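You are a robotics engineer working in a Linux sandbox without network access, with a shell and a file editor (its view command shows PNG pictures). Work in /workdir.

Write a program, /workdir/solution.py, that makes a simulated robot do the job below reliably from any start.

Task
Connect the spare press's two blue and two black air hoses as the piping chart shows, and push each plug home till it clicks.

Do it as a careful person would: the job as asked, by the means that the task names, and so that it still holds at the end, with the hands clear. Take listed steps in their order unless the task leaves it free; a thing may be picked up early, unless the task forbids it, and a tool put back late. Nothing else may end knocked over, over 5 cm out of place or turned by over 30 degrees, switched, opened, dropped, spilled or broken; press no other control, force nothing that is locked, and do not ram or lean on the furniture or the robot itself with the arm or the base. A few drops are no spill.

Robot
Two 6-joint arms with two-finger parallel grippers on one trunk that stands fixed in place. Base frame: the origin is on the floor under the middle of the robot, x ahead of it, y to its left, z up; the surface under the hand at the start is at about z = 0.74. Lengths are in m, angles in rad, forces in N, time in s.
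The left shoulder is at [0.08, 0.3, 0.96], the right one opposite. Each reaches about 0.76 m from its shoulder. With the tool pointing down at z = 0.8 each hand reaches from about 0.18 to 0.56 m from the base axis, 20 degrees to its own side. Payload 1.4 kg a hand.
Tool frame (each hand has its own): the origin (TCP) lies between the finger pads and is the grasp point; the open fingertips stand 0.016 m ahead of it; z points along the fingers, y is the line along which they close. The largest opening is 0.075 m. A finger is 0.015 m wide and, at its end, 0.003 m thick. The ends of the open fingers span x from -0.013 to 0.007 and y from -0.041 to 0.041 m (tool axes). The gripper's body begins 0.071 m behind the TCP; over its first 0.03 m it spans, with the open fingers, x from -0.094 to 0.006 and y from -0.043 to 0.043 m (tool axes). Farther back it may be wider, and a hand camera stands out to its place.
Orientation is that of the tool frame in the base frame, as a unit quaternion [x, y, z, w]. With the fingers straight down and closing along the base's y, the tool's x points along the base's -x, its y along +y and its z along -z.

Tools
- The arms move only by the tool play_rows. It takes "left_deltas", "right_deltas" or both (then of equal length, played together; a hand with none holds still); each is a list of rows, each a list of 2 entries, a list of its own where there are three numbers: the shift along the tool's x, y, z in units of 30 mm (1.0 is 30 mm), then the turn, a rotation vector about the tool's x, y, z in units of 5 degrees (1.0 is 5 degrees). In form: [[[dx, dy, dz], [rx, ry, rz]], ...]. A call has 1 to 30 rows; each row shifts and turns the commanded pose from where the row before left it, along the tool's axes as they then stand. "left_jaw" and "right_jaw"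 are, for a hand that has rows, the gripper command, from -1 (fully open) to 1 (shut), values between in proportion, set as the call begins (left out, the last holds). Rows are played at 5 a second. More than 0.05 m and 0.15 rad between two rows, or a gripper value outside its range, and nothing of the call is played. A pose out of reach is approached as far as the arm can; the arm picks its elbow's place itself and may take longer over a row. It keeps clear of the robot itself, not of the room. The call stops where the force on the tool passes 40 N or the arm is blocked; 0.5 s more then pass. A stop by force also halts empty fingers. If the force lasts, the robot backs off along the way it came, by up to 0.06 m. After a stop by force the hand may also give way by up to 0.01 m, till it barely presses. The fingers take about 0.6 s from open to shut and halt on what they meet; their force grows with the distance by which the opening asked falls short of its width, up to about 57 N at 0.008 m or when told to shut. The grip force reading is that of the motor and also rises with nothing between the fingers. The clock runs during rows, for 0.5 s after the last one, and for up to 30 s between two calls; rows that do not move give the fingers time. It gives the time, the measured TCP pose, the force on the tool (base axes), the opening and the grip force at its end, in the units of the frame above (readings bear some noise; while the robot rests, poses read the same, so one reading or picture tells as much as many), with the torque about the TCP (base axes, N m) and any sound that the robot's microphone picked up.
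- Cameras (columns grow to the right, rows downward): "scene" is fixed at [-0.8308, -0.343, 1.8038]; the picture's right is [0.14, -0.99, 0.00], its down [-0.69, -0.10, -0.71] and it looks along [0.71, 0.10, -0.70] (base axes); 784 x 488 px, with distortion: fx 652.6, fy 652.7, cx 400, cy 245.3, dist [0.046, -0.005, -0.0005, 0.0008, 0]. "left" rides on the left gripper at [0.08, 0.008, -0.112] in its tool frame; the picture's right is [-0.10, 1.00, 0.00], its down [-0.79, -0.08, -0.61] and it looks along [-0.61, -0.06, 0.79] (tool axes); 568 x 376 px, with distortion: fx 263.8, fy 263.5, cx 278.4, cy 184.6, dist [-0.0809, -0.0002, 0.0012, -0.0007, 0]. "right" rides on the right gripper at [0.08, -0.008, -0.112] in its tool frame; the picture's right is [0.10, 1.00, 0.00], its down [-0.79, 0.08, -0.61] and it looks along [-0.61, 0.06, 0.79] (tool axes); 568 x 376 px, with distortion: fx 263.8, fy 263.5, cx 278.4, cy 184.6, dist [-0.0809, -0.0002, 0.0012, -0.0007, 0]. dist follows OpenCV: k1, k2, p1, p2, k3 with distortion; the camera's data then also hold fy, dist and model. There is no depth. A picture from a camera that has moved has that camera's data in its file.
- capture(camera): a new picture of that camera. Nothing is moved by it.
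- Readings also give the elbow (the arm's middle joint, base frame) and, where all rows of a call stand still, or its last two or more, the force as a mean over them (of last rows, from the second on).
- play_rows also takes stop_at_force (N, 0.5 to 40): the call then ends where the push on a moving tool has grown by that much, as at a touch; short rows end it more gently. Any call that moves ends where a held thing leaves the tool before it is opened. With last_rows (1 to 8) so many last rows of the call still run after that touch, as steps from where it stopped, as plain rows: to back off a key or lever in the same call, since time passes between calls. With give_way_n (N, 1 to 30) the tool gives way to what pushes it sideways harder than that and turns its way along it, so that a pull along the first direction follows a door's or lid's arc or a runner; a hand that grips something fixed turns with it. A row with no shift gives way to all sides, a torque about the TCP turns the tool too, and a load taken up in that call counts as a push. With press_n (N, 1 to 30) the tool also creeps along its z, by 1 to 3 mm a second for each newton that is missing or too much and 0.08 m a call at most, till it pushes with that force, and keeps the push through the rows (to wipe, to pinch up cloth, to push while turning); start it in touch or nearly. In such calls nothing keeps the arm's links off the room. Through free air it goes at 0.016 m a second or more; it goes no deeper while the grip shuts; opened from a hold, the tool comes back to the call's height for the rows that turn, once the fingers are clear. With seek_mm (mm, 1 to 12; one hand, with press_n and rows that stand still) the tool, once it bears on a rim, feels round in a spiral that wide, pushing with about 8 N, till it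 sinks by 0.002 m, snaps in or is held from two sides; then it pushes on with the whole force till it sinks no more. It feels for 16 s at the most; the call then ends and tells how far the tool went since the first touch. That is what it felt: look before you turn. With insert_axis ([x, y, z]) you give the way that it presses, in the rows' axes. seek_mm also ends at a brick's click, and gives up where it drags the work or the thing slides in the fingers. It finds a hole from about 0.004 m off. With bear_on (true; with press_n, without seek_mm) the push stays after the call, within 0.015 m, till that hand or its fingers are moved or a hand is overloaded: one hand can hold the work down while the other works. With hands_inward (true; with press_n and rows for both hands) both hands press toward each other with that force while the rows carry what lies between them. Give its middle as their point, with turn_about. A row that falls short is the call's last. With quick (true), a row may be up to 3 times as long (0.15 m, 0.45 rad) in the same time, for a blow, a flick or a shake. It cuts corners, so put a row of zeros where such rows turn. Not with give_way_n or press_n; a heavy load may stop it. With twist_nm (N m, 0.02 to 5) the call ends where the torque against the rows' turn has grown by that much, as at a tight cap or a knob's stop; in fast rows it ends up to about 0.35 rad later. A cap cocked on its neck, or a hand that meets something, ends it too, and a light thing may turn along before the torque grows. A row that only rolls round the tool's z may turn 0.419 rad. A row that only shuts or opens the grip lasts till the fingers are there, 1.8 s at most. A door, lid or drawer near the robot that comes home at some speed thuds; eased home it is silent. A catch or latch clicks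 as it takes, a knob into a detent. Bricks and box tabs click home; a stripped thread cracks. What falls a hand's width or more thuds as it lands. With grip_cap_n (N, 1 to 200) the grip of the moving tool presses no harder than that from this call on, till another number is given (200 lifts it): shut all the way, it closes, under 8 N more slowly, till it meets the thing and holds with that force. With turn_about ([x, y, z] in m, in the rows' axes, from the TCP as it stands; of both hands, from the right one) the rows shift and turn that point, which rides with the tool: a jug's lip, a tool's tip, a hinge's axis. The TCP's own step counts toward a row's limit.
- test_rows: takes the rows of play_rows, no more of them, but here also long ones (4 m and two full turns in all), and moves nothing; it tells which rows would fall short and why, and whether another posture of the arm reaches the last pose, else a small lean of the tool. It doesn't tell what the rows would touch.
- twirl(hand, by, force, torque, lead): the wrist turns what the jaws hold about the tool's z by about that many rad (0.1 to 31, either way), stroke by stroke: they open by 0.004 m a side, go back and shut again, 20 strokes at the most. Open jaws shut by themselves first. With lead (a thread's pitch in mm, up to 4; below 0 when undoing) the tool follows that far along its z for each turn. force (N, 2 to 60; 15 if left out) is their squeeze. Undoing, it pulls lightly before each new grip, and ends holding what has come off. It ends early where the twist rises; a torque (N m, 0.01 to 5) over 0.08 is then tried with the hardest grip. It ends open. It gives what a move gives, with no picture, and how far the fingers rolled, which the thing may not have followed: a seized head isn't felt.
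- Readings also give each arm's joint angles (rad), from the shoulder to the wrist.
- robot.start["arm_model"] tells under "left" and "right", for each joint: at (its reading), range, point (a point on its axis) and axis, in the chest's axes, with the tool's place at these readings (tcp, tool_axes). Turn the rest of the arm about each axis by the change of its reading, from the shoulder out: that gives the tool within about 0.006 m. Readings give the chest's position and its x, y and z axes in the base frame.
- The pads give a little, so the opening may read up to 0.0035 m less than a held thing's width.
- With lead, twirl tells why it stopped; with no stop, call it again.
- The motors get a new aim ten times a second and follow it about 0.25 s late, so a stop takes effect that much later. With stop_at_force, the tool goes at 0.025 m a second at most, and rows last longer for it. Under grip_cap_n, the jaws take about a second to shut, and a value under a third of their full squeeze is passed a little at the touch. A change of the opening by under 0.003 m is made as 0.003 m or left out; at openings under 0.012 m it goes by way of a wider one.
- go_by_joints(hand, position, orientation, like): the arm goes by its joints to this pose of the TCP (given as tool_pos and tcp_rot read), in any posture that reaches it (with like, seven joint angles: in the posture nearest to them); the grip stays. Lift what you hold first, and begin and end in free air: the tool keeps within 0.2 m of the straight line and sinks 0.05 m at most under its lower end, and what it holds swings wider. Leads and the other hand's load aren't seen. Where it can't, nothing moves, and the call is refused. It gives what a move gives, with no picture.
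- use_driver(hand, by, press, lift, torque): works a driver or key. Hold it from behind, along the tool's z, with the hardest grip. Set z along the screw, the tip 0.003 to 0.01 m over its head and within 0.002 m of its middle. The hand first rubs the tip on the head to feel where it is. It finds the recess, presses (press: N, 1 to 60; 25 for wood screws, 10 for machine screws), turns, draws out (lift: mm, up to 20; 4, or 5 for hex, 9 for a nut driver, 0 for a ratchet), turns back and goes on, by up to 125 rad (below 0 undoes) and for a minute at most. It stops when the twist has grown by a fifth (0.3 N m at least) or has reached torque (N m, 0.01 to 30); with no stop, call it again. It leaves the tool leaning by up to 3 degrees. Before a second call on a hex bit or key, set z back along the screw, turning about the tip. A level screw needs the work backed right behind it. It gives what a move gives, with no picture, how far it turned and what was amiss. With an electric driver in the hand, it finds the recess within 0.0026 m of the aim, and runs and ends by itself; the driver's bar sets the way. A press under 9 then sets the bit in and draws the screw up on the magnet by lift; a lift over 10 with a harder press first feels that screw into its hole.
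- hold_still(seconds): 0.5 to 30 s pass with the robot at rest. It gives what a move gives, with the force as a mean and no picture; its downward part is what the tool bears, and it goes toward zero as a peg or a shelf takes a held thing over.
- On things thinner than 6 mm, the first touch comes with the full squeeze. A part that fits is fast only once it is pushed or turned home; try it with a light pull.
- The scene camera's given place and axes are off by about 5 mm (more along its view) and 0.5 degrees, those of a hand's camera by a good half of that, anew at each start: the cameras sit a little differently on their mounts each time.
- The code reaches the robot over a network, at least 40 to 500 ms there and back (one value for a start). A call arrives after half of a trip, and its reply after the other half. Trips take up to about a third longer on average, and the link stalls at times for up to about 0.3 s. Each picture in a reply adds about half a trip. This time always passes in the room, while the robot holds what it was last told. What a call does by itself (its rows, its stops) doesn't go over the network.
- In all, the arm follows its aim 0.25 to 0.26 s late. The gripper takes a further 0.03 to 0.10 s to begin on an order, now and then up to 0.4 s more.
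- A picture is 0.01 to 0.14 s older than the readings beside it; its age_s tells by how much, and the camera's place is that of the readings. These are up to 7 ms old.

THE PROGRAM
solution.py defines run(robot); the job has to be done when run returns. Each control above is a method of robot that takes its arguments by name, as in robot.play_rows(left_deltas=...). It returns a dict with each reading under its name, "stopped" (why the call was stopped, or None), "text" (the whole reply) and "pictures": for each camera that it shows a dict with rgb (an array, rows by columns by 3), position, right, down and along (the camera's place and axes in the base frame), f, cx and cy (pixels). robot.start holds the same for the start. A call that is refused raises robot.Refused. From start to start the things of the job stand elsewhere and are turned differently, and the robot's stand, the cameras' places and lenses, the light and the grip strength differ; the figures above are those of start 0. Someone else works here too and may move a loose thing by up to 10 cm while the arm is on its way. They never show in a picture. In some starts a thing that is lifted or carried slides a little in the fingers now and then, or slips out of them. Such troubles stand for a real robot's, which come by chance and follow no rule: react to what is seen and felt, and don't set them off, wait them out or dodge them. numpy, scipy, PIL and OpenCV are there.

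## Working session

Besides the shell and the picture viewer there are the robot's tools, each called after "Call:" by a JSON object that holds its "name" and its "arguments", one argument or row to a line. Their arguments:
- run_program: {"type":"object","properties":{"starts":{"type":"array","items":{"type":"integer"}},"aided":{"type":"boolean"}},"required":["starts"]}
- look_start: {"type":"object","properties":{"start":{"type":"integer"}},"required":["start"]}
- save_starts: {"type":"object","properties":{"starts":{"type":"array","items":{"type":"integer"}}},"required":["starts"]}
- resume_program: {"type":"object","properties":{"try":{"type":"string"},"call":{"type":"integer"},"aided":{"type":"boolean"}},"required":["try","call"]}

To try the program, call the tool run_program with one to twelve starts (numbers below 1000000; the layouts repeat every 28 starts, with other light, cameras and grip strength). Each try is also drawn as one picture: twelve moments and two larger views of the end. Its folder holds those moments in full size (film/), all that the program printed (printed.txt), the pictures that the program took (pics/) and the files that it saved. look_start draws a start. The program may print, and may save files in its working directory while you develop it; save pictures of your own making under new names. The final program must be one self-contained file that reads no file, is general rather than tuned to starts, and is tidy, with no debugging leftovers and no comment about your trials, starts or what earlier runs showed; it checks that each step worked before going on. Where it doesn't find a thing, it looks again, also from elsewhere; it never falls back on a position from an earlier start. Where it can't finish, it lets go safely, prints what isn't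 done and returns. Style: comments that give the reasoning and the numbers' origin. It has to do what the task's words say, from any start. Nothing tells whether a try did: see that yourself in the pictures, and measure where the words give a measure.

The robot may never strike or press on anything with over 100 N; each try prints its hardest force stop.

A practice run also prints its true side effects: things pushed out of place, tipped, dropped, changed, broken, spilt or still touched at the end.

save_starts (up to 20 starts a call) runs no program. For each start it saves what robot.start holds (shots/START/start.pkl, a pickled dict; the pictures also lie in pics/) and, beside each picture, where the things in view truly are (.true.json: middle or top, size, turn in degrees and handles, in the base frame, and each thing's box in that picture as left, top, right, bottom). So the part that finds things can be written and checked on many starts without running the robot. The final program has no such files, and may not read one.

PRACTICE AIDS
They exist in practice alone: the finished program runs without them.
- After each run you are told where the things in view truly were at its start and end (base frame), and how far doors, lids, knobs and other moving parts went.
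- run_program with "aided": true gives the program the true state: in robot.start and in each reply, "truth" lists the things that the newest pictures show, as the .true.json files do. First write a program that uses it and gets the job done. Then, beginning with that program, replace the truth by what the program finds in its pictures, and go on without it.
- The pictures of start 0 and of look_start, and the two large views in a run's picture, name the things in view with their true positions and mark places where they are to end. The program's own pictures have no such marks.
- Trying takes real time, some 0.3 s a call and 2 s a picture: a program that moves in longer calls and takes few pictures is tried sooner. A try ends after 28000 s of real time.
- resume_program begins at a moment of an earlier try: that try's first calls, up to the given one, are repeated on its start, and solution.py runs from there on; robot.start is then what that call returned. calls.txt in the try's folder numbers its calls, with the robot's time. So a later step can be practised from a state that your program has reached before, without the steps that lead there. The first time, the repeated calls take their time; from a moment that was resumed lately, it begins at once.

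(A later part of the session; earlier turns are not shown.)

View /tmp/a.png

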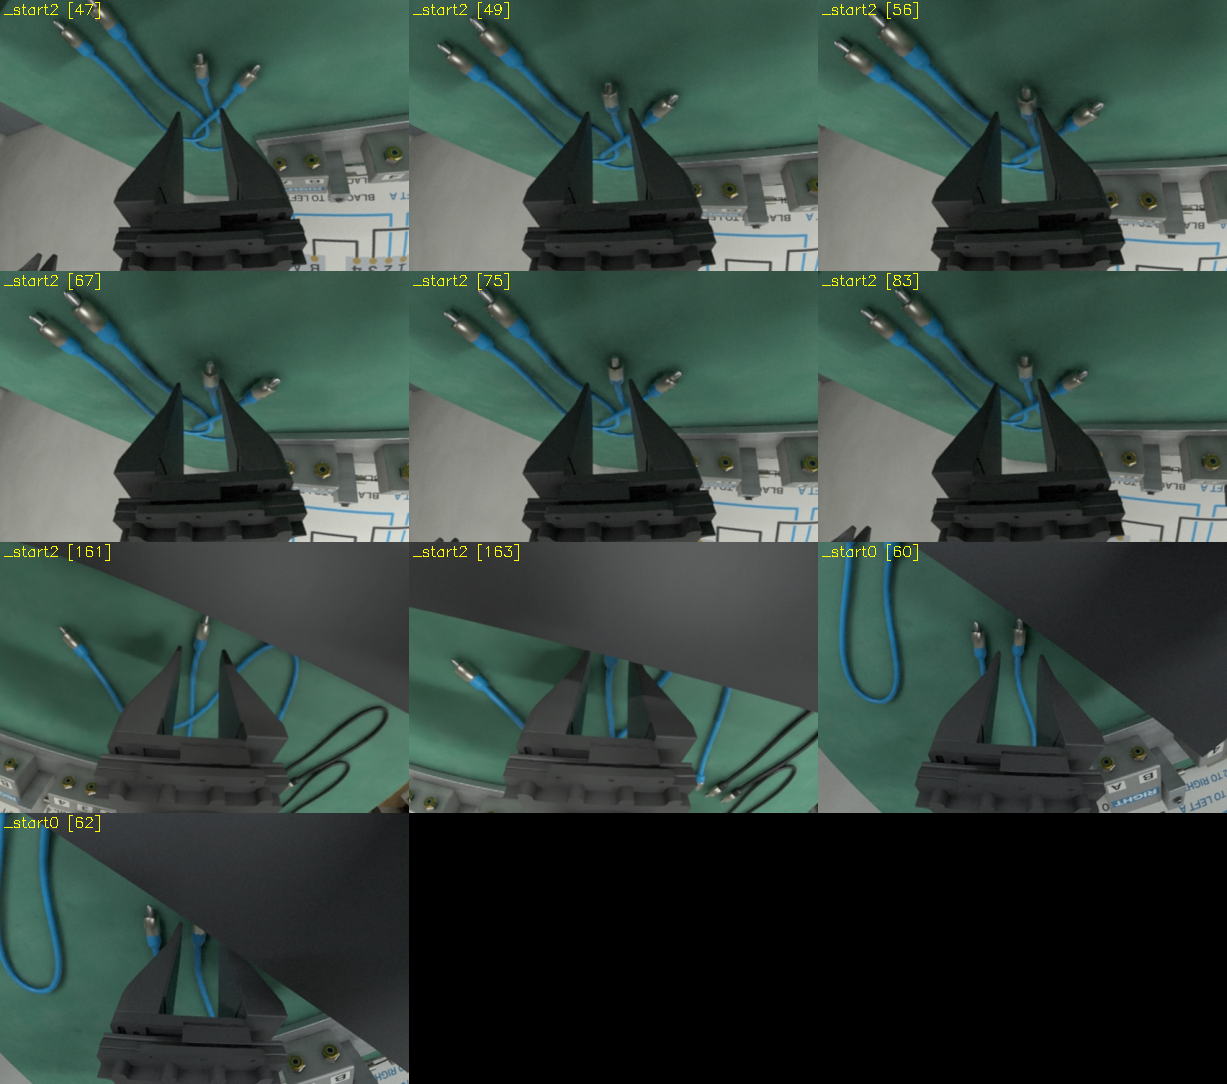

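```bash
cd /workdir && wc -l src/*.py dev/hook.py && cat src/10_kin.py src/20_cam.py
```

```text
  161 src/10_kin.py
  172 src/20_cam.py
  134 src/30_press.py
  161 src/35_plug.py
  157 src/40_arm.py
  275 src/50_bench.py
  147 src/60_plan.py
  193 src/65_hands.py
  264 src/70_job.py
   89 dev/hook.py
 1753 total
import cv2
import numpy as np
from scipy import ndimage
from scipy.sparse import csr_matrix
from scipy.sparse.csgraph import dijkstra
from scipy.spatial.transform import Rotation

DEG = np.pi / 180
MM = 1e-3
TABLE = 0.74
UP = np.array([0.0, 0.0, 1.0])


# ---------------------------------------------------------------- frames

def unit(v):
    v = np.asarray(v, float)
    return v / np.maximum(np.linalg.norm(v, axis=-1, keepdims=True), 1e-12)


def wrap(angle):
    return (angle + np.pi) % (2 * np.pi) - np.pi


def spin(axis, angle):
    """Rotation about x (0), y (1) or z (2); the angle may be an array."""
    c, s = np.cos(angle), np.sin(angle)
    i, j = (axis + 1) % 3, (axis + 2) % 3
    R = np.zeros(np.shape(angle) + (3, 3))
    R[..., axis, axis] = 1
    R[..., i, i], R[..., i, j], R[..., j, i], R[..., j, j] = c, -s, s, c
    return R


def frame(R, p):
    p = np.asarray(p, float)
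    T = np.zeros(np.broadcast_shapes(np.shape(R)[:-2], p.shape[:-1]) + (4, 4))
    T[..., :3, :3], T[..., :3, 3], T[..., 3, 3] = R, p, 1
    return T


def inverse(T):
    return frame(T[:3, :3].T, -T[:3, :3].T @ T[:3, 3])


def apply(T, X):
    return np.asarray(X, float) @ T[:3, :3].T + T[:3, 3]


def twist(x):
    """The frame for six numbers: a rotation vector and a shift."""
    R = Rotation.from_rotvec(np.array(x[..., :3]).reshape(-1, 3)).as_matrix()
    return frame(R.reshape(x.shape[:-1] + (3, 3)), x[..., 3:])


def untwist(T):
    return np.r_[Rotation.from_matrix(T[:3, :3]).as_rotvec(), T[:3, 3]]


def shifted(T, d):
    return frame(T[..., :3, :3], T[..., :3, 3] + d)


def between(A, B, share):
    return A @ twist(share * untwist(inverse(A) @ B))


def heading_of(v):
    return np.arctan2(v[..., 1], v[..., 0])


def level(heading):
    return np.stack([np.cos(heading), np.sin(heading), np.zeros_like(heading)], -1)


FINGERS_DOWN = np.diag([-1.0, 1.0, -1.0])


def attitude(heading, pitch, roll=0.0):
    """Tool axes: the camera looks along the heading, and pitch leans the fingertips that way."""
    return spin(2, heading) @ spin(0, roll) @ spin(1, -np.asarray(pitch)) @ FINGERS_DOWN


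# ---------------------------------------------------------------- the arms' geometry
# Link lengths and joint ranges are those of robot.start["arm_model"]. Its third joint never
# moves, and the signs are changed so that both arms share one set of formulas.

SIDE = {'left': 1, 'right': -1}
SHOULDER, UPPER_ARM, FOREARM, WRIST_DROP = 0.02, 0.264, (0.245, 0.06), 0.074
WRIST_TO_TCP = np.array([0.044, 0.0, 0.1663])
JOINT_LOW = np.array([-2.58, -1.536, 0.55, -1.536, -1.536, -2.06])  # elbow: short of stretched
JOINT_HIGH = np.array([2.58, 2.06, 3.054, 1.536, 1.536, 2.06])


def arm_base(hand):
    return np.array([0.06, 0.3 * SIDE[hand], 0.96])


def chain(hand, q):
    """The tool's frame, and each joint's axis and a point on it."""
    R, p = spin(2, q[0]), arm_base(hand)
    axes, points = [R[:, 2]], [p]
    for angle, link in ((q[1], (SHOULDER, 0, 0)), (q[2] - np.pi / 2, (0, 0, UPPER_ARM)),
                        (q[3] - np.pi / 2, (FOREARM[0], 0, FOREARM[1]))):
        p = p + R @ link
        R = R @ spin(1, angle)
        axes.append(R[:, 1])
        points.append(p)
    p = p - R[:, 2] * WRIST_DROP
    for axis, angle in ((0, q[4]), (2, q[5])):
        R = R @ spin(axis, angle)
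        axes.append(R[:, axis])
        points.append(p)
    R = R @ FINGERS_DOWN
    return frame(R, p + R @ WRIST_TO_TCP), np.array(axes), np.array(points)


def tool_frame(hand, q):
    return chain(hand, q)[0]


def jacobian(hand, q, point=(0, 0, 0)):
    """How a point of the tool moves with each joint (3 x 6)."""
    T, axes, points = chain(hand, q)
    return np.cross(axes, apply(T, point) - points).T


def joints_for(hand, T):
    """Elbow-up joint angles for one tool frame or an array of them; NaN where out of reach."""
    R = T[..., :3, :3]
    wrist = T[..., :3, 3] - R @ WRIST_TO_TCP - arm_base(hand)
    swing = heading_of(wrist)
    M = spin(2, -swing) @ R @ FINGERS_DOWN
    lean = np.arctan2(M[..., 0, 2], M[..., 2, 2])
    out = np.hypot(wrist[..., 0], wrist[..., 1]) - SHOULDER + WRIST_DROP * np.sin(lean)
    up = wrist[..., 2] + WRIST_DROP * np.cos(lean)
    fore = np.hypot(*FOREARM)
    cosine = (out ** 2 + up ** 2 - UPPER_ARM ** 2 - fore ** 2) / (2 * UPPER_ARM * fore)
    bend = np.arccos(np.where(np.abs(cosine) <= 1, cosine, np.nan))
    shoulder = np.arctan2(out, up) - np.arctan2(fore * np.sin(bend), UPPER_ARM + fore * np.cos(bend))
    elbow = bend + np.arctan2(FOREARM[1], FOREARM[0])
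    return np.stack([swing, shoulder, elbow, lean - shoulder - elbow + np.pi,
                     -np.arcsin(M[..., 1, 2].clip(-1, 1)), np.arctan2(M[..., 1, 0], M[..., 1, 1])], -1)


def joint_room(q):
    """How far the tightest joint is from its end; negative where out of reach."""
    return np.nan_to_num(np.minimum(q - JOINT_LOW, JOINT_HIGH - q), nan=-1.0).min(-1)


def polar(hand, T):
    """A tool frame as bearing and distance from the shoulder, height, heading less bearing, pitch and roll."""
    x, y, _ = T[:3, 3] - arm_base(hand)
    heading, roll, lean = Rotation.from_matrix(T[:3, :3] @ FINGERS_DOWN).as_euler('ZXY')
    return np.array([np.arctan2(y, x), np.hypot(x, y), T[2, 3], wrap(heading - np.arctan2(y, x)), -lean, roll])


def from_polar(hand, x):
    bearing, distance, height, heading, pitch, roll = np.moveaxis(x, -1, 0)
    place = arm_base(hand) * [1, 1, 0] + distance[..., None] * level(bearing) + height[..., None] * UP
    return frame(attitude(bearing + heading, pitch, roll), place)


# ---------------------------------------------------------------- pictures

def rescale(a, low, high):
    return np.clip((a - low) / (high - low), 0, 1)


def blur(a, sigma):
    return cv2.GaussianBlur(a, (0, 0), sigma)


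def sample(a, uv):
    """Values of a map at sub-pixel places."""
    return ndimage.map_coordinates(a, [uv[..., 1], uv[..., 0]], order=1, mode='nearest')


def camera_frame(picture):
    axes = np.array([picture['right'], picture['down'], picture['along']]).T
    return frame(Rotation.from_matrix(axes).as_matrix(), picture['position'])


# A finger in tool axes (mm), measured in hand pictures: z, its thickness there, and the x of
# its slanting edge. The edge next to the camera is straight.
FINGER = np.array([[16, 2.5, -7], [14, 2.8, -10.7], [0, 5.1, -22.1], [-15, 8.2, -31.3], [-28, 13.9, -39.9],
                   [-43, 20, -55], [-53, 25, -70], [-62, 27, -84]]) * MM
FINGER_BACK, FINGERTIP, FINGER_RIM = 6.5 * MM, 16 * MM, 0.9 * MM


class Shot:
    """A picture from a hand, with the best known frame of its camera."""

    def __init__(self, picture, pose, opening):
        self.rgb = picture['rgb'].astype(np.float32)
        self.size = np.array(self.rgb.shape[1::-1])
        self.focal = np.array([picture['f'], picture.get('fy', picture['f'])])
        self.centre = np.array([picture['cx'], picture['cy']])
        self.dist = np.array(picture.get('dist', np.zeros(5)), float)
        self.pose, self.opening = pose, opening
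        self.view = None  # the camera's frame relative to the press, where the picture shows that
        self.free = np.ones(self.rgb.shape[:2], bool)
        self.maps = None  # what material each pixel shows

    def project(self, X, pose=None):
        """Pixels of the points X (..., n, 3); those behind the camera land far outside."""
        pose = self.pose if pose is None else pose
        c = (X - pose[..., None, :3, 3]) @ pose[..., :3, :3]
        depth = np.maximum(c[..., 2], 1e-3)
        x, y = c[..., 0] / depth, c[..., 1] / depth
        k1, k2, p1, p2, k3 = self.dist
        r2 = np.minimum(x * x + y * y, 3.0)  # the lens model folds over beyond this
        radial = 1 + r2 * (k1 + r2 * (k2 + r2 * k3))
        xy = np.stack([x * radial + 2 * p1 * x * y + p2 * (r2 + 2 * x * x),
                       y * radial + 2 * p2 * x * y + p1 * (r2 + 2 * y * y)], -1)
        return np.where(x[..., None] ** 2 + y[..., None] ** 2 < 9, xy * self.focal + self.centre, -1e3)

    def shows(self, uv):
        """Whether pixels lie inside the picture and clear of the hand itself."""
        i = np.rint(uv).astype(int)
        inside = ((i >= 2) & (i < self.size - 2)).all(-1)
        i = np.clip(i, 0, self.size - 1)
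        return inside & self.free[i[..., 1], i[..., 0]]

    def mask_hand(self, mount):
        """Marks the pixels that the fingers and the gripper's body cover."""
        half = self.opening / 2
        parts = [[(x, s * (half + t) * k + s * half * (1 - k), z) for z, t, far in FINGER[i:i + 2]
                  for x, k in ((FINGER_BACK, 0), (FINGER_BACK, 1), (far, 0))]
                 for s in (-1, 1) for i in range(len(FINGER) - 1)]
        wide = half + 29 * MM
        parts.append([(x, s * y, z) for s in (-1, 1) for x, y, z in
                      ((FINGER_BACK, wide, -0.06), (-0.05, wide, -0.07), (-0.012, 0.056, -0.074),
                       (-0.02, 0.058, -0.1), (-0.03, 0.04, -0.135))])
        covered = np.zeros(self.free.shape, np.uint8)
        for part in parts:
            hull = cv2.convexHull(np.rint(self.project(np.array(part), mount)).astype(np.int32))
            cv2.fillConvexPoly(covered, hull, 1)
        self.free = cv2.dilate(covered, cv2.getStructuringElement(cv2.MORPH_ELLIPSE, (7, 7))) == 0


class Edges:
    """Points on a thing's edges, each with the edge's direction, its outer side and its kind."""

    def __init__(self):
        self.rows, self.kinds = [], []

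    def line(self, a, b, outward, kind, count):
        a, b = np.array(a, float), np.array(b, float)
        for t in (np.arange(count) + 1) / (count + 1):
            self.rows.append([a + (b - a) * t, unit(b - a), outward])
            self.kinds.append(kind)

    def done(self):
        self.point, self.along, self.outward = np.array(self.rows, float).transpose(1, 0, 2)
        self.kind = np.array(self.kinds)
        return self


def find_edges(shot, pose, edges, use, maps, reach):
    """Looks across each edge, up to reach pixels, for the steepest fall of its kind's map."""
    X = edges.point[use]
    uv = shot.project(X, pose)
    normal = unit(shot.project(X + edges.along[use] * 1e-4, pose) - uv)[:, ::-1] * [1, -1]
    normal *= np.sign(((shot.project(X + edges.outward[use] * 1e-4, pose) - uv) * normal).sum(1))[:, None]
    steps = np.arange(-reach - 1, reach + 1.01, 0.5)
    profile = np.zeros((len(X), len(steps)))
    for kind in set(edges.kind[use]):
        rows = edges.kind[use] == kind
        profile[rows] = sample(maps[kind], uv[rows, None] + normal[rows, None] * steps[:, None])
    fall, steps = profile[:, :-2] - profile[:, 2:], steps[1:-1]
    i, j = np.arange(len(X)), (fall * np.exp(-0.5 * (steps / reach) ** 2))[:, 1:-1].argmax(1) + 1
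    before, peak, after = fall[i, j - 1], fall[i, j], fall[i, j + 1]
    offset = steps[j] + np.clip(0.25 * (before - after) / np.minimum(before + after - 2 * peak, -1e-6), -0.5, 0.5)
    return uv + normal * offset[:, None], normal, peak


def fit_edges(shot, pose, edges, usable, maps, reaches, expected, spread, pivot=np.eye(4)):
    """Moves the camera's frame till the edges lie on the picture's.

    expected and spread (6 x 6 covariance, of moves about the pivot frame) are what is known beforehand.
    Returns the frame, what the edges alone tell of it (inverse covariance), and which edges were
    looked for and were found.
    """
    def move(x):
        return pivot @ twist(x) @ inverse(pivot)

    nudges, prior = move(np.vstack([np.zeros(6), 1e-5 * np.eye(6)])), np.linalg.inv(spread)
    for reach in reaches:
        use = usable(pose)
        found, normal, strength = find_edges(shot, pose, edges, use, maps, reach)
        for _ in range(3):
            miss = ((shot.project(edges.point[use], pose @ nudges) - found) * normal).sum(-1)
            J, miss = (miss[1:] - miss[0]).T / 1e-5, miss[0]
            # Neighbouring points err together, so each counts as good to 0.7 pixels only.
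            weight = rescale(strength, 0.02, 0.06) / (1 + (3 * miss / reach) ** 2) / 0.7 ** 2
            info = J.T @ (J * weight[:, None])
            pull = J.T @ (weight * miss) + prior @ untwist(inverse(expected @ pivot) @ pose @ pivot)
            pose = pose @ move(-np.linalg.solve(info + prior, pull))
    hit = use.copy()
    hit[use] = (np.abs(miss) < 0.8) & (strength > 0.03)
    return pose, info, use, hit


def spread_of(angle, length):
    return np.diag(np.repeat([angle, length], 3) ** 2)


def finger_edges(opening):
    edges = Edges()
    for s in (-1, 1):
        inner = s * opening / 2
        for (z0, t0, far0), (z1, t1, far1) in zip(FINGER[1:5], FINGER[2:6]):
            edges.line((FINGER_BACK, inner + s * t0, z0), (FINGER_BACK, inner + s * t1, z1), (0, s, 0), 'hand', 6)
            if z1 > -0.03:
                edges.line((far0, inner + s * FINGER_RIM, z0), (far1, inner + s * FINGER_RIM, z1), (0, -s, 0), 'hand', 6)
        edges.line((5.4 * MM, inner, FINGERTIP), (5.4 * MM, inner + s * FINGER[0, 1], FINGERTIP), (0, 0, 1), 'hand', 3)
    return edges.done()


def fit_mount(shot, given):
    """Where the camera truly sits on the hand, from the outline of the open fingers.

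    Returns that frame and the share of the outline that was found.
    """
    bright = blur(shot.rgb[..., 1], 0.7)
    maps = {'hand': -bright / np.percentile(bright, 75)}
    edges = finger_edges(shot.opening)
    everything = np.ones(len(edges.point), bool)
    fits = [fit_edges(shot, shifted(given, d), edges, lambda pose: everything, maps, (10, 7, 4, 2, 1.5), given,
                      spread_of(0.3 * DEG, 3 * MM)) for d in np.vstack([np.zeros(3), 4 * MM * np.eye(3), -4 * MM * np.eye(3)])]
    mount, _, _, hit = max(fits, key=lambda fit: fit[3].sum())
    return mount, hit.mean()
```

```bash
cd /workdir && cat src/30_press.py src/35_plug.py
```

```text
# ---------------------------------------------------------------- the press
# Its frame: u runs from LEFT to RIGHT, v backwards, z up from the table. The sizes were measured
# in hand pictures, with the plate's 0.42 m as the scale.

PORT_U = {'LEFT A': -0.18, 'LEFT B': -0.14, '1': -0.051, '2': -0.017, '3': 0.017, '4': 0.051,
          'RIGHT B': 0.14, 'RIGHT A': 0.18}
MOUTH_V, PORT_Z, BORE, RING = -0.0597, 0.0451, 2.26 * MM, 6.95 * MM
PLATE_U, PLATE_V, PLATE_TOP, BLOCK_TOP, BEVEL = 0.2108, 0.0653, 0.01, 0.0653, (-0.0467, 0.063)
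PORT_LABEL, NAME_LABEL = (0.0113, -0.043, -0.023), (0.1273, 0.1925, 0.0002, 0.0208)
PRESS_BOXES = np.array([[(-PLATE_U, -PLATE_V, 0), (PLATE_U, PLATE_V, PLATE_TOP)],
                        [(-0.0705, -0.047, 0), (0.0705, -0.007, BLOCK_TOP)],  # valve
                        [(-0.022, -0.022, 0), (0.022, -0.009, 0.094)],  # its knob
                        [(-0.104, 0.005, 0), (0.104, 0.05, 0.06)],  # rams and work
                        [(-0.195, -0.047, 0), (-0.123, 0.048, BLOCK_TOP)],  # cylinders
                        [(0.123, -0.047, 0), (0.195, 0.048, BLOCK_TOP)],
                        [(-0.125, -0.008, 0), (-0.104, 0.05, 0.086)],  # uprights
                        [(0.104, -0.008, 0), (0.125, 0.05, 0.086)]])


def mouth(port):
    return np.array([PORT_U[port], MOUTH_V, PORT_Z])


def press_edges():
    edges = Edges()

    def label(u0, u1, v0, v1, kind, count, front):
        edges.line((u0, *front), (u1, *front), (0, -1, 0), kind, count)
        edges.line((u0, v1, BLOCK_TOP), (u1, v1, BLOCK_TOP), (0, 1, 0), kind, count)
        for u, out in ((u0, -1), (u1, 1)):
            edges.line((u, v0, BLOCK_TOP), (u, v1, BLOCK_TOP), (out, 0, 0), kind, 3)

    for port, u in PORT_U.items():
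        # The block's bright bevel outshines the label's front edge right behind it.
        label(u - PORT_LABEL[0], u + PORT_LABEL[0], *PORT_LABEL[1:], 'white', 3, BEVEL)
        for kind, radius, angles in (('bore', BORE, range(0, 360, 45)), ('brass', RING, range(180, 361, 36))):
            for angle in angles:
                out = spin(1, -angle * DEG)[:, 0]
                point, along = mouth(port) + radius * out, np.cross(out, (0, 1, 0)) * MM
                edges.line(point - along, point + along, out, kind, 1)
    for s in (-1, 1):
        label(*sorted((s * NAME_LABEL[0], s * NAME_LABEL[1])), *NAME_LABEL[2:], 'blue', 7, (NAME_LABEL[2], BLOCK_TOP))
        edges.line((s * PLATE_U, -PLATE_V, PLATE_TOP), (s * PLATE_U, PLATE_V, PLATE_TOP), (s, 0, 0), 'plate', 12)
    edges.line((-PLATE_U, -PLATE_V, PLATE_TOP), (PLATE_U, -PLATE_V, PLATE_TOP), (0, -1, 0), 'plate', 48)
    return edges.done()


PRESS_EDGES = press_edges()


def press_maps(shot, sigma):
    """For each kind of edge a map that is higher on its inner side, whatever the exposure."""
    r, g, b = np.log(blur(shot.rgb, sigma) + 12).transpose(2, 0, 1)
    light = (r + g + b) / 3
    return {'white': light, 'bore': -0.7 * light, 'blue': 0.6 * (b - r), 'brass': r - b,
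            'plate': r - g + 0.3 * light}


def hidden_by(boxes, X, eye, margin):
    way = eye - X + 1e-9
    ends = (boxes[:, :, None] + np.array([-1, 1])[:, None, None] * margin - X) / way
    enter, leave = ends.min(1).max(-1), ends.max(1).min(-1)
    return ((leave > np.maximum(enter, 0)) & (enter < 1)).any(0)


def press_score(shot, maps, poses, across):
    """For each camera frame, how well the press's parts stand out from what lies beside them."""
    pick = np.flatnonzero(PRESS_EDGES.kind != 'bore')[::2]
    point, out = PRESS_EDGES.point[pick], PRESS_EDGES.outward[pick] * across
    kinds = list(maps)
    layer = np.tile([kinds.index(kind) for kind in PRESS_EDGES.kind[pick]], 2)
    stack = np.pad(np.where(shot.free, np.array(list(maps.values())), np.nan), ((0, 0), (1, 1), (1, 1)),
                   constant_values=np.nan)
    X, scores = np.vstack([point - out, point + out]).astype(np.float32), []
    for part in np.array_split(poses.astype(np.float32), len(poses) // 500 + 1):
        i = np.clip(shot.project(X, part) + 1.5, 0, shot.size + 1).astype(int)
        inner, outer = np.split(stack[layer, i[..., 1], i[..., 0]], 2, axis=1)
        scores.append(np.nansum(np.clip((inner - outer) / 0.2, -1, 1) - 0.25, axis=1))
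    return np.concatenate(scores)


def climb(shot, poses, keep):
    """Lets the best camera frames wander uphill side by side, and drops the poorer as they go."""
    rng = np.random.default_rng(0)
    for sigma, across, step, rounds in ((2.0, 6 * MM, 1.0, 5), (1.4, 4 * MM, 0.6, 5), (1.0, 2.5 * MM, 0.3, 5)):
        maps = press_maps(shot, sigma)
        poses = poses[np.argsort(-press_score(shot, maps, poses, across))[:keep]]
        for _ in range(rounds):
            # Turning about the press's part nearest the camera leaves the picture about in place.
            pivot = frame(np.eye(3), np.c_[poses[:, 0, 3].clip(-0.15, 0.15), np.tile((-0.04, 0.05), (len(poses), 1))])
            nudge = rng.normal(size=(16, len(poses), 6)) * np.repeat([1.5 * DEG, 3.5 * MM], 3) * step
            nudge[0] = 0
            tried = pivot @ twist(nudge) @ np.linalg.inv(pivot) @ poses
            scores = press_score(shot, maps, tried.reshape(-1, 4, 4), across).reshape(16, -1)
            poses = tried[scores.argmax(0), np.arange(len(poses))]
        keep = max(keep // 3, 3)
    return poses[np.argsort(-scores.max(0))[:3]]


def fit_press(shot, starts, expected, spread, plugged=(), least=20):
    """The camera's frame relative to the press and what the picture tells of it, or None."""
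    edges, maps = PRESS_EDGES, press_maps(shot, 0.7)
    on_port = np.isin(edges.kind, ('bore', 'brass'))
    covered = np.zeros(len(on_port), bool)
    for port in plugged:
        covered |= on_port & (np.abs(edges.point[:, 0] - PORT_U[port]) < 0.012)

    def usable(pose):
        to_eye = pose[:3, 3] - edges.point
        slant, far = unit(to_eye), np.linalg.norm(to_eye, axis=1) > 0.3
        return (shot.shows(shot.project(edges.point, pose)) & ~hidden_by(PRESS_BOXES, edges.point, pose[:3, 3], -MM) & ~covered
                & np.where(on_port, -slant[:, 1] > 0.4, slant[:, 2] > 0.25) & ~(far & (edges.kind == 'bore')))

    fits = [fit_edges(shot, pose, edges, usable, maps, (4, 3, 2, 1.5), expected, spread) for pose in starts]
    pose, info, use, hit = max(fits, key=lambda fit: fit[3].sum() - 0.4 * fit[2].sum())
    marks = edges.kind != 'plate'
    if (hit & marks).sum() < least or (hit & marks).sum() < 0.55 * (use & marks).sum() or hit.sum() < 0.6 * use.sum():
        return None
    return pose, info


def search_press(shot):
    """Camera frames, relative to the press, to begin a fit from when it may stand anywhere in view."""
    x, y = np.meshgrid(np.arange(-0.1, 0.8, 0.012), np.arange(-0.8, 0.8, 0.012))
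    places = np.c_[x.ravel(), y.ravel(), np.full(x.size, TABLE)]
    uv = shot.project(places)
    near = np.linalg.norm(places - shot.pose[:3, 3], axis=1) < 0.62
    places = places[near & ((uv > -40) & (uv < shot.size + 40)).all(1)]
    # Its ports face the robot, give or take 40 degrees.
    yaws = heading_of(places) - np.pi / 2 + np.arange(-40, 41, 5)[:, None] * DEG
    poses = np.linalg.inv(frame(spin(2, yaws), places).reshape(-1, 4, 4)) @ shot.pose
    return climb(shot, poses, 120) if len(poses) else []


# ---------------------------------------------------------------- plugs and hoses
# A plug's frame: x runs to its nose, z up, and the origin is the middle of its 40 mm.

TIP, COLLAR_END, PLUG_R, NOSE_R, HOSE_R = 0.02, -0.0077, 5.85 * MM, 2.2 * MM, 2.9 * MM  # from close pictures
CONE = (-0.022, 3.3 * MM), (-0.0165, PLUG_R)  # between the hose and the collar
LYING_Z = TABLE + 0.007
HOSE_LENGTH, LEG = 0.38, 0.2  # between its plugs, and from a plug's middle to its bend
COLOURS = ('blue', 'black')


def materials(shot):
    """For each pixel, how much it looks like the table, blue, black or bare metal.

    Colours are taken relative to the grey gripper and in logarithms, which holds in shadows too. The
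    table has green about 0.46 over red (less in its sheen), and a blue hose has blue 0.3 over green.
    """
    logs = np.log(blur(shot.rgb, 0.6) + 4)
    logs -= np.median(logs[cv2.erode((~shot.free).astype(np.uint8), np.ones((15, 15))) > 0], axis=0)
    r, g, b = logs.transpose(2, 0, 1)
    plain = cv2.erode(((g - r > 0.2) & (g - b > 0.03) & shot.free).astype(np.float32), np.ones((3, 3)))

    def on_table(a, usual):
        return (blur(a * plain, 8) + 1e-3 * usual) / (blur(plain, 8) + 1e-3)

    grey, bluish = 1 - rescale((g - r) / on_table(g - r, 0.46), 0.4, 0.8), rescale(b - g, -0.04, 0.16)
    light = g - on_table(g, 0.85)
    table, blue = (1 - grey) * (1 - bluish), (1 - grey) * bluish
    black = (1 - rescale(light, -0.6, -0.2)) * np.maximum(grey, 0.5) * (1 - blue)
    # Another hose may lie beside a plug, but not far from open table.
    clear = np.maximum(table, 0.6 * np.maximum(blue, black) * rescale(blur(table, 8), 0.35, 0.55))
    return {'table': table, 'blue': blue, 'black': black, 'clear': clear,
            'metal': grey * rescale(light, -0.55, -0.1),
            'blue edge': 0.5 * np.exp(light) * (np.exp(b - g) - np.exp(r - g)), 'black edge': -0.6 * np.minimum(np.exp(light), 1.1), 'metal edge': r - g}


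def patch(xs, ys):
    return np.array([(x, y, 0) for x in xs for y in ys]) * MM


# Where a plug's parts show in a cut through its axis (mm), and how much each counts.
PARTS = [('metal', patch((-2, 1.5, 5, 8), (-3.5, 0, 3.5)), 2.0),
         ('metal', patch((13, 16), (0,)), 0.5),
         ('colour', patch((-16, -13, -10), (-3.5, 0, 3.5)), 2.0),
         ('colour', patch((-21, -25, -29, -33), (0,)), 1.0),
         ('clear', patch((26, 31), (-2, 2)), 0.5)]
PARTS += [('clear', np.vstack([patch((-14, -7, 0, 7), (10 * s,)), patch((-25, -31, 17, 21), (7.5 * s,))]), 1.2) for s in (-1, 1)]


def plug_score(shot, colour, frames):
    """How much a plug at each frame is like the picture, from 0 to 1; a missing part spoils it."""
    total, poses = 0, np.linalg.inv(frames) @ shot.pose
    # Seen at a slant, the skin of the thick parts shows beyond the cut.
    skin = unit(poses[:, None, :3, 3] * [0, 1, 1]) * 4 * MM
    for part, points, weight in PARTS:
        uv = shot.project(points + skin * (len(points) > 8), poses)
        values = np.where(shot.shows(uv), sample(shot.maps[colour if part == 'colour' else part], uv), 0.5)
        total = total + weight * np.log(0.05 + 0.95 * values.mean(1))
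    return np.exp(total / sum(weight for _, _, weight in PARTS))


def spot_plugs(shot, places, ground, least=0.76):
    """The plugs that lie at any of the places (a grid), given what material shows at each."""
    metal = blur(ground['metal'], 1.2)
    likely = (metal > 0.35) & (blur(ground['table'], 5) > 0.35) & (metal >= cv2.dilate(metal, np.ones((3, 3))) - 0.1)
    found = []
    for colour in COLOURS:
        here = places[likely & (cv2.dilate(blur(ground[colour], 1.2), np.ones((13, 13))) > 0.4)]
        if not len(here):
            continue
        headings = np.arange(0, 360, 15)[:, None] * DEG
        frames = frame(spin(2, headings), here - 3 * MM * level(headings)).reshape(-1, 4, 4)
        scores = plug_score(shot, colour, frames)
        while scores.max() > least - 0.1:
            best = frames[scores.argmax()]
            scores[(np.linalg.norm(frames[:, :3, 3] - best[:3, 3], axis=1) < 0.01) & (frames[:, :3, 0] @ best[:3, 0] > 0.3)] = 0
            for step in (2, 1, 1, 0.5):
                moves = np.array([(0, 0, 4 * DEG * a, x * MM, y * MM, 0) for a in (0, -1, 1) for x in (0, -1, 1) for y in (0, -1, 1)])
                tried = best @ twist(moves * step)
                fits = plug_score(shot, colour, tried)
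                best = tried[fits.argmax()]
            found.append((colour, best, fits.max()))
    kept = []
    for colour, place, score in sorted(found, key=lambda plug: -plug[2]):
        spine = patch((-14, -6, 2, 10), (0,))
        if score > least and all(np.linalg.norm(apply(place, spine)[:, None] - apply(other.pose, spine), axis=2).min() > 0.009
                                 for other in kept):
            kept.append(Plug(shot, colour, place, score))
    return kept


def plug_edges(eye, colour):
    """The outline of a plug as seen from the eye, and the line between its collar and its metal."""
    edges, top = Edges(), unit(eye * [0, 1, 1])
    side, x = np.cross(top, (1, 0, 0)), np.array([1.0, 0, 0])
    for s in (side, -side):
        for back, front, radius, kind, count in ((-0.028, -0.024, HOSE_R, colour, 2), (CONE[1][0], COLLAR_END, PLUG_R, colour, 5),
                                                 (-0.005, 0.01, PLUG_R, 'metal', 5), (TIP - 0.004, TIP, NOSE_R, 'metal', 3)):
            edges.line(back * x + radius * s, front * x + radius * s, s, f'{kind} edge', count)
        (back, thin), (front, thick) = CONE
        turn = np.clip((thick - thin) / (front - back) * (eye[0] - front) / (eye @ top), -0.8, 0.8)
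        out = turn * top + np.sqrt(1 - turn ** 2) * s
        edges.line(back * x + thin * out, front * x + thick * out, s, f'{colour} edge', 4)
    for angle in np.linspace(-0.8, 0.8, 7):
        out = np.cos(angle) * top + np.sin(angle) * side
        point, along = COLLAR_END * x + PLUG_R * out, np.cross(out, x) * MM
        edges.line(point - along, point + along, x, f'{colour} edge', 1)
    ahead = unit(np.cross(side, eye - TIP * x))
    ahead *= np.sign(ahead[0])
    for angle in (-0.5, -0.17, 0.17, 0.5):  # the tip is round
        out = np.cos(angle) * ahead + np.sin(angle) * side
        point, along = (TIP - NOSE_R) * x + NOSE_R * out, np.cross(out, eye) * MM
        edges.line(point - along, point + along, out, 'metal edge', 1)
    return edges.done()


def cone_shift(shot, colour, pose):
    """How much wider than expected the plug's cone shows (pixels), which tells that it lies farther back.

    Light and blur widen the hose behind it alike, so that is taken off.
    """
    edges = plug_edges(pose[:3, 3], colour)
    rear = edges.point[:, 0] < CONE[1][0]
    found, normal, _ = find_edges(shot, pose, edges, rear, shot.maps, 4)
    wider, hose = ((found - shot.project(edges.point[rear], pose)) * normal).sum(1), edges.point[rear, 0] < CONE[0][0]
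    return wider[~hose].mean() - wider[hose].mean()


def fit_plug(shot, colour, camera, guess, spread, reaches=(4, 3, 2, 1.5)):
    """The plug's frame from its outline, and the share of the outline that was found.

    spread is how far off the guess may be: in roll, tilt and heading, then along, across and in height.
    """
    pose = expected = inverse(guess) @ camera
    for reach in reaches:
        edges = plug_edges(pose[:3, 3], colour)
        pose, _, use, hit = fit_edges(shot, pose, edges, lambda pose: shot.shows(shot.project(edges.point, pose)),
                                      shot.maps, (reach,), expected, np.diag(np.square(spread)), inverse(expected))
    return camera @ inverse(pose), hit.sum() / max(use.sum(), 20)


class Plug:
    """A loose plug as last seen, with the best places for the fingers beside it."""

    def __init__(self, shot, colour, pose, score):
        self.colour, self.pose, self.score = colour, pose, score
        self.range = np.linalg.norm(pose[:3, 3] - shot.pose[:3, 3])
        offsets, self.faces, self.crowding = np.arange(8, 21), [], 0
        for s in (1, -1):
            uv = shot.project(apply(pose, patch(range(-18, 7, 3), s * offsets) - 3 * MM * UP))
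            taken = np.where(shot.shows(uv), 1 - sample(shot.maps['table'], uv), 0.1).reshape(-1, len(offsets))
            taken = np.sort(taken, axis=0)[-4:].mean(0)
            # A fingertip needs 3 mm and some play; what lies between it and the plug would be pinched along.
            costs = [taken[i:i + 6].mean() + 0.5 * taken[1:i + 1].max(initial=0) + 0.015 * (6 - i) for i in range(7)]
            self.faces.append(s * (offsets[np.argmin(costs)] + 1) * MM)
            self.crowding += min(costs)

    @property
    def place(self):
        return self.pose[:3, 3]
```

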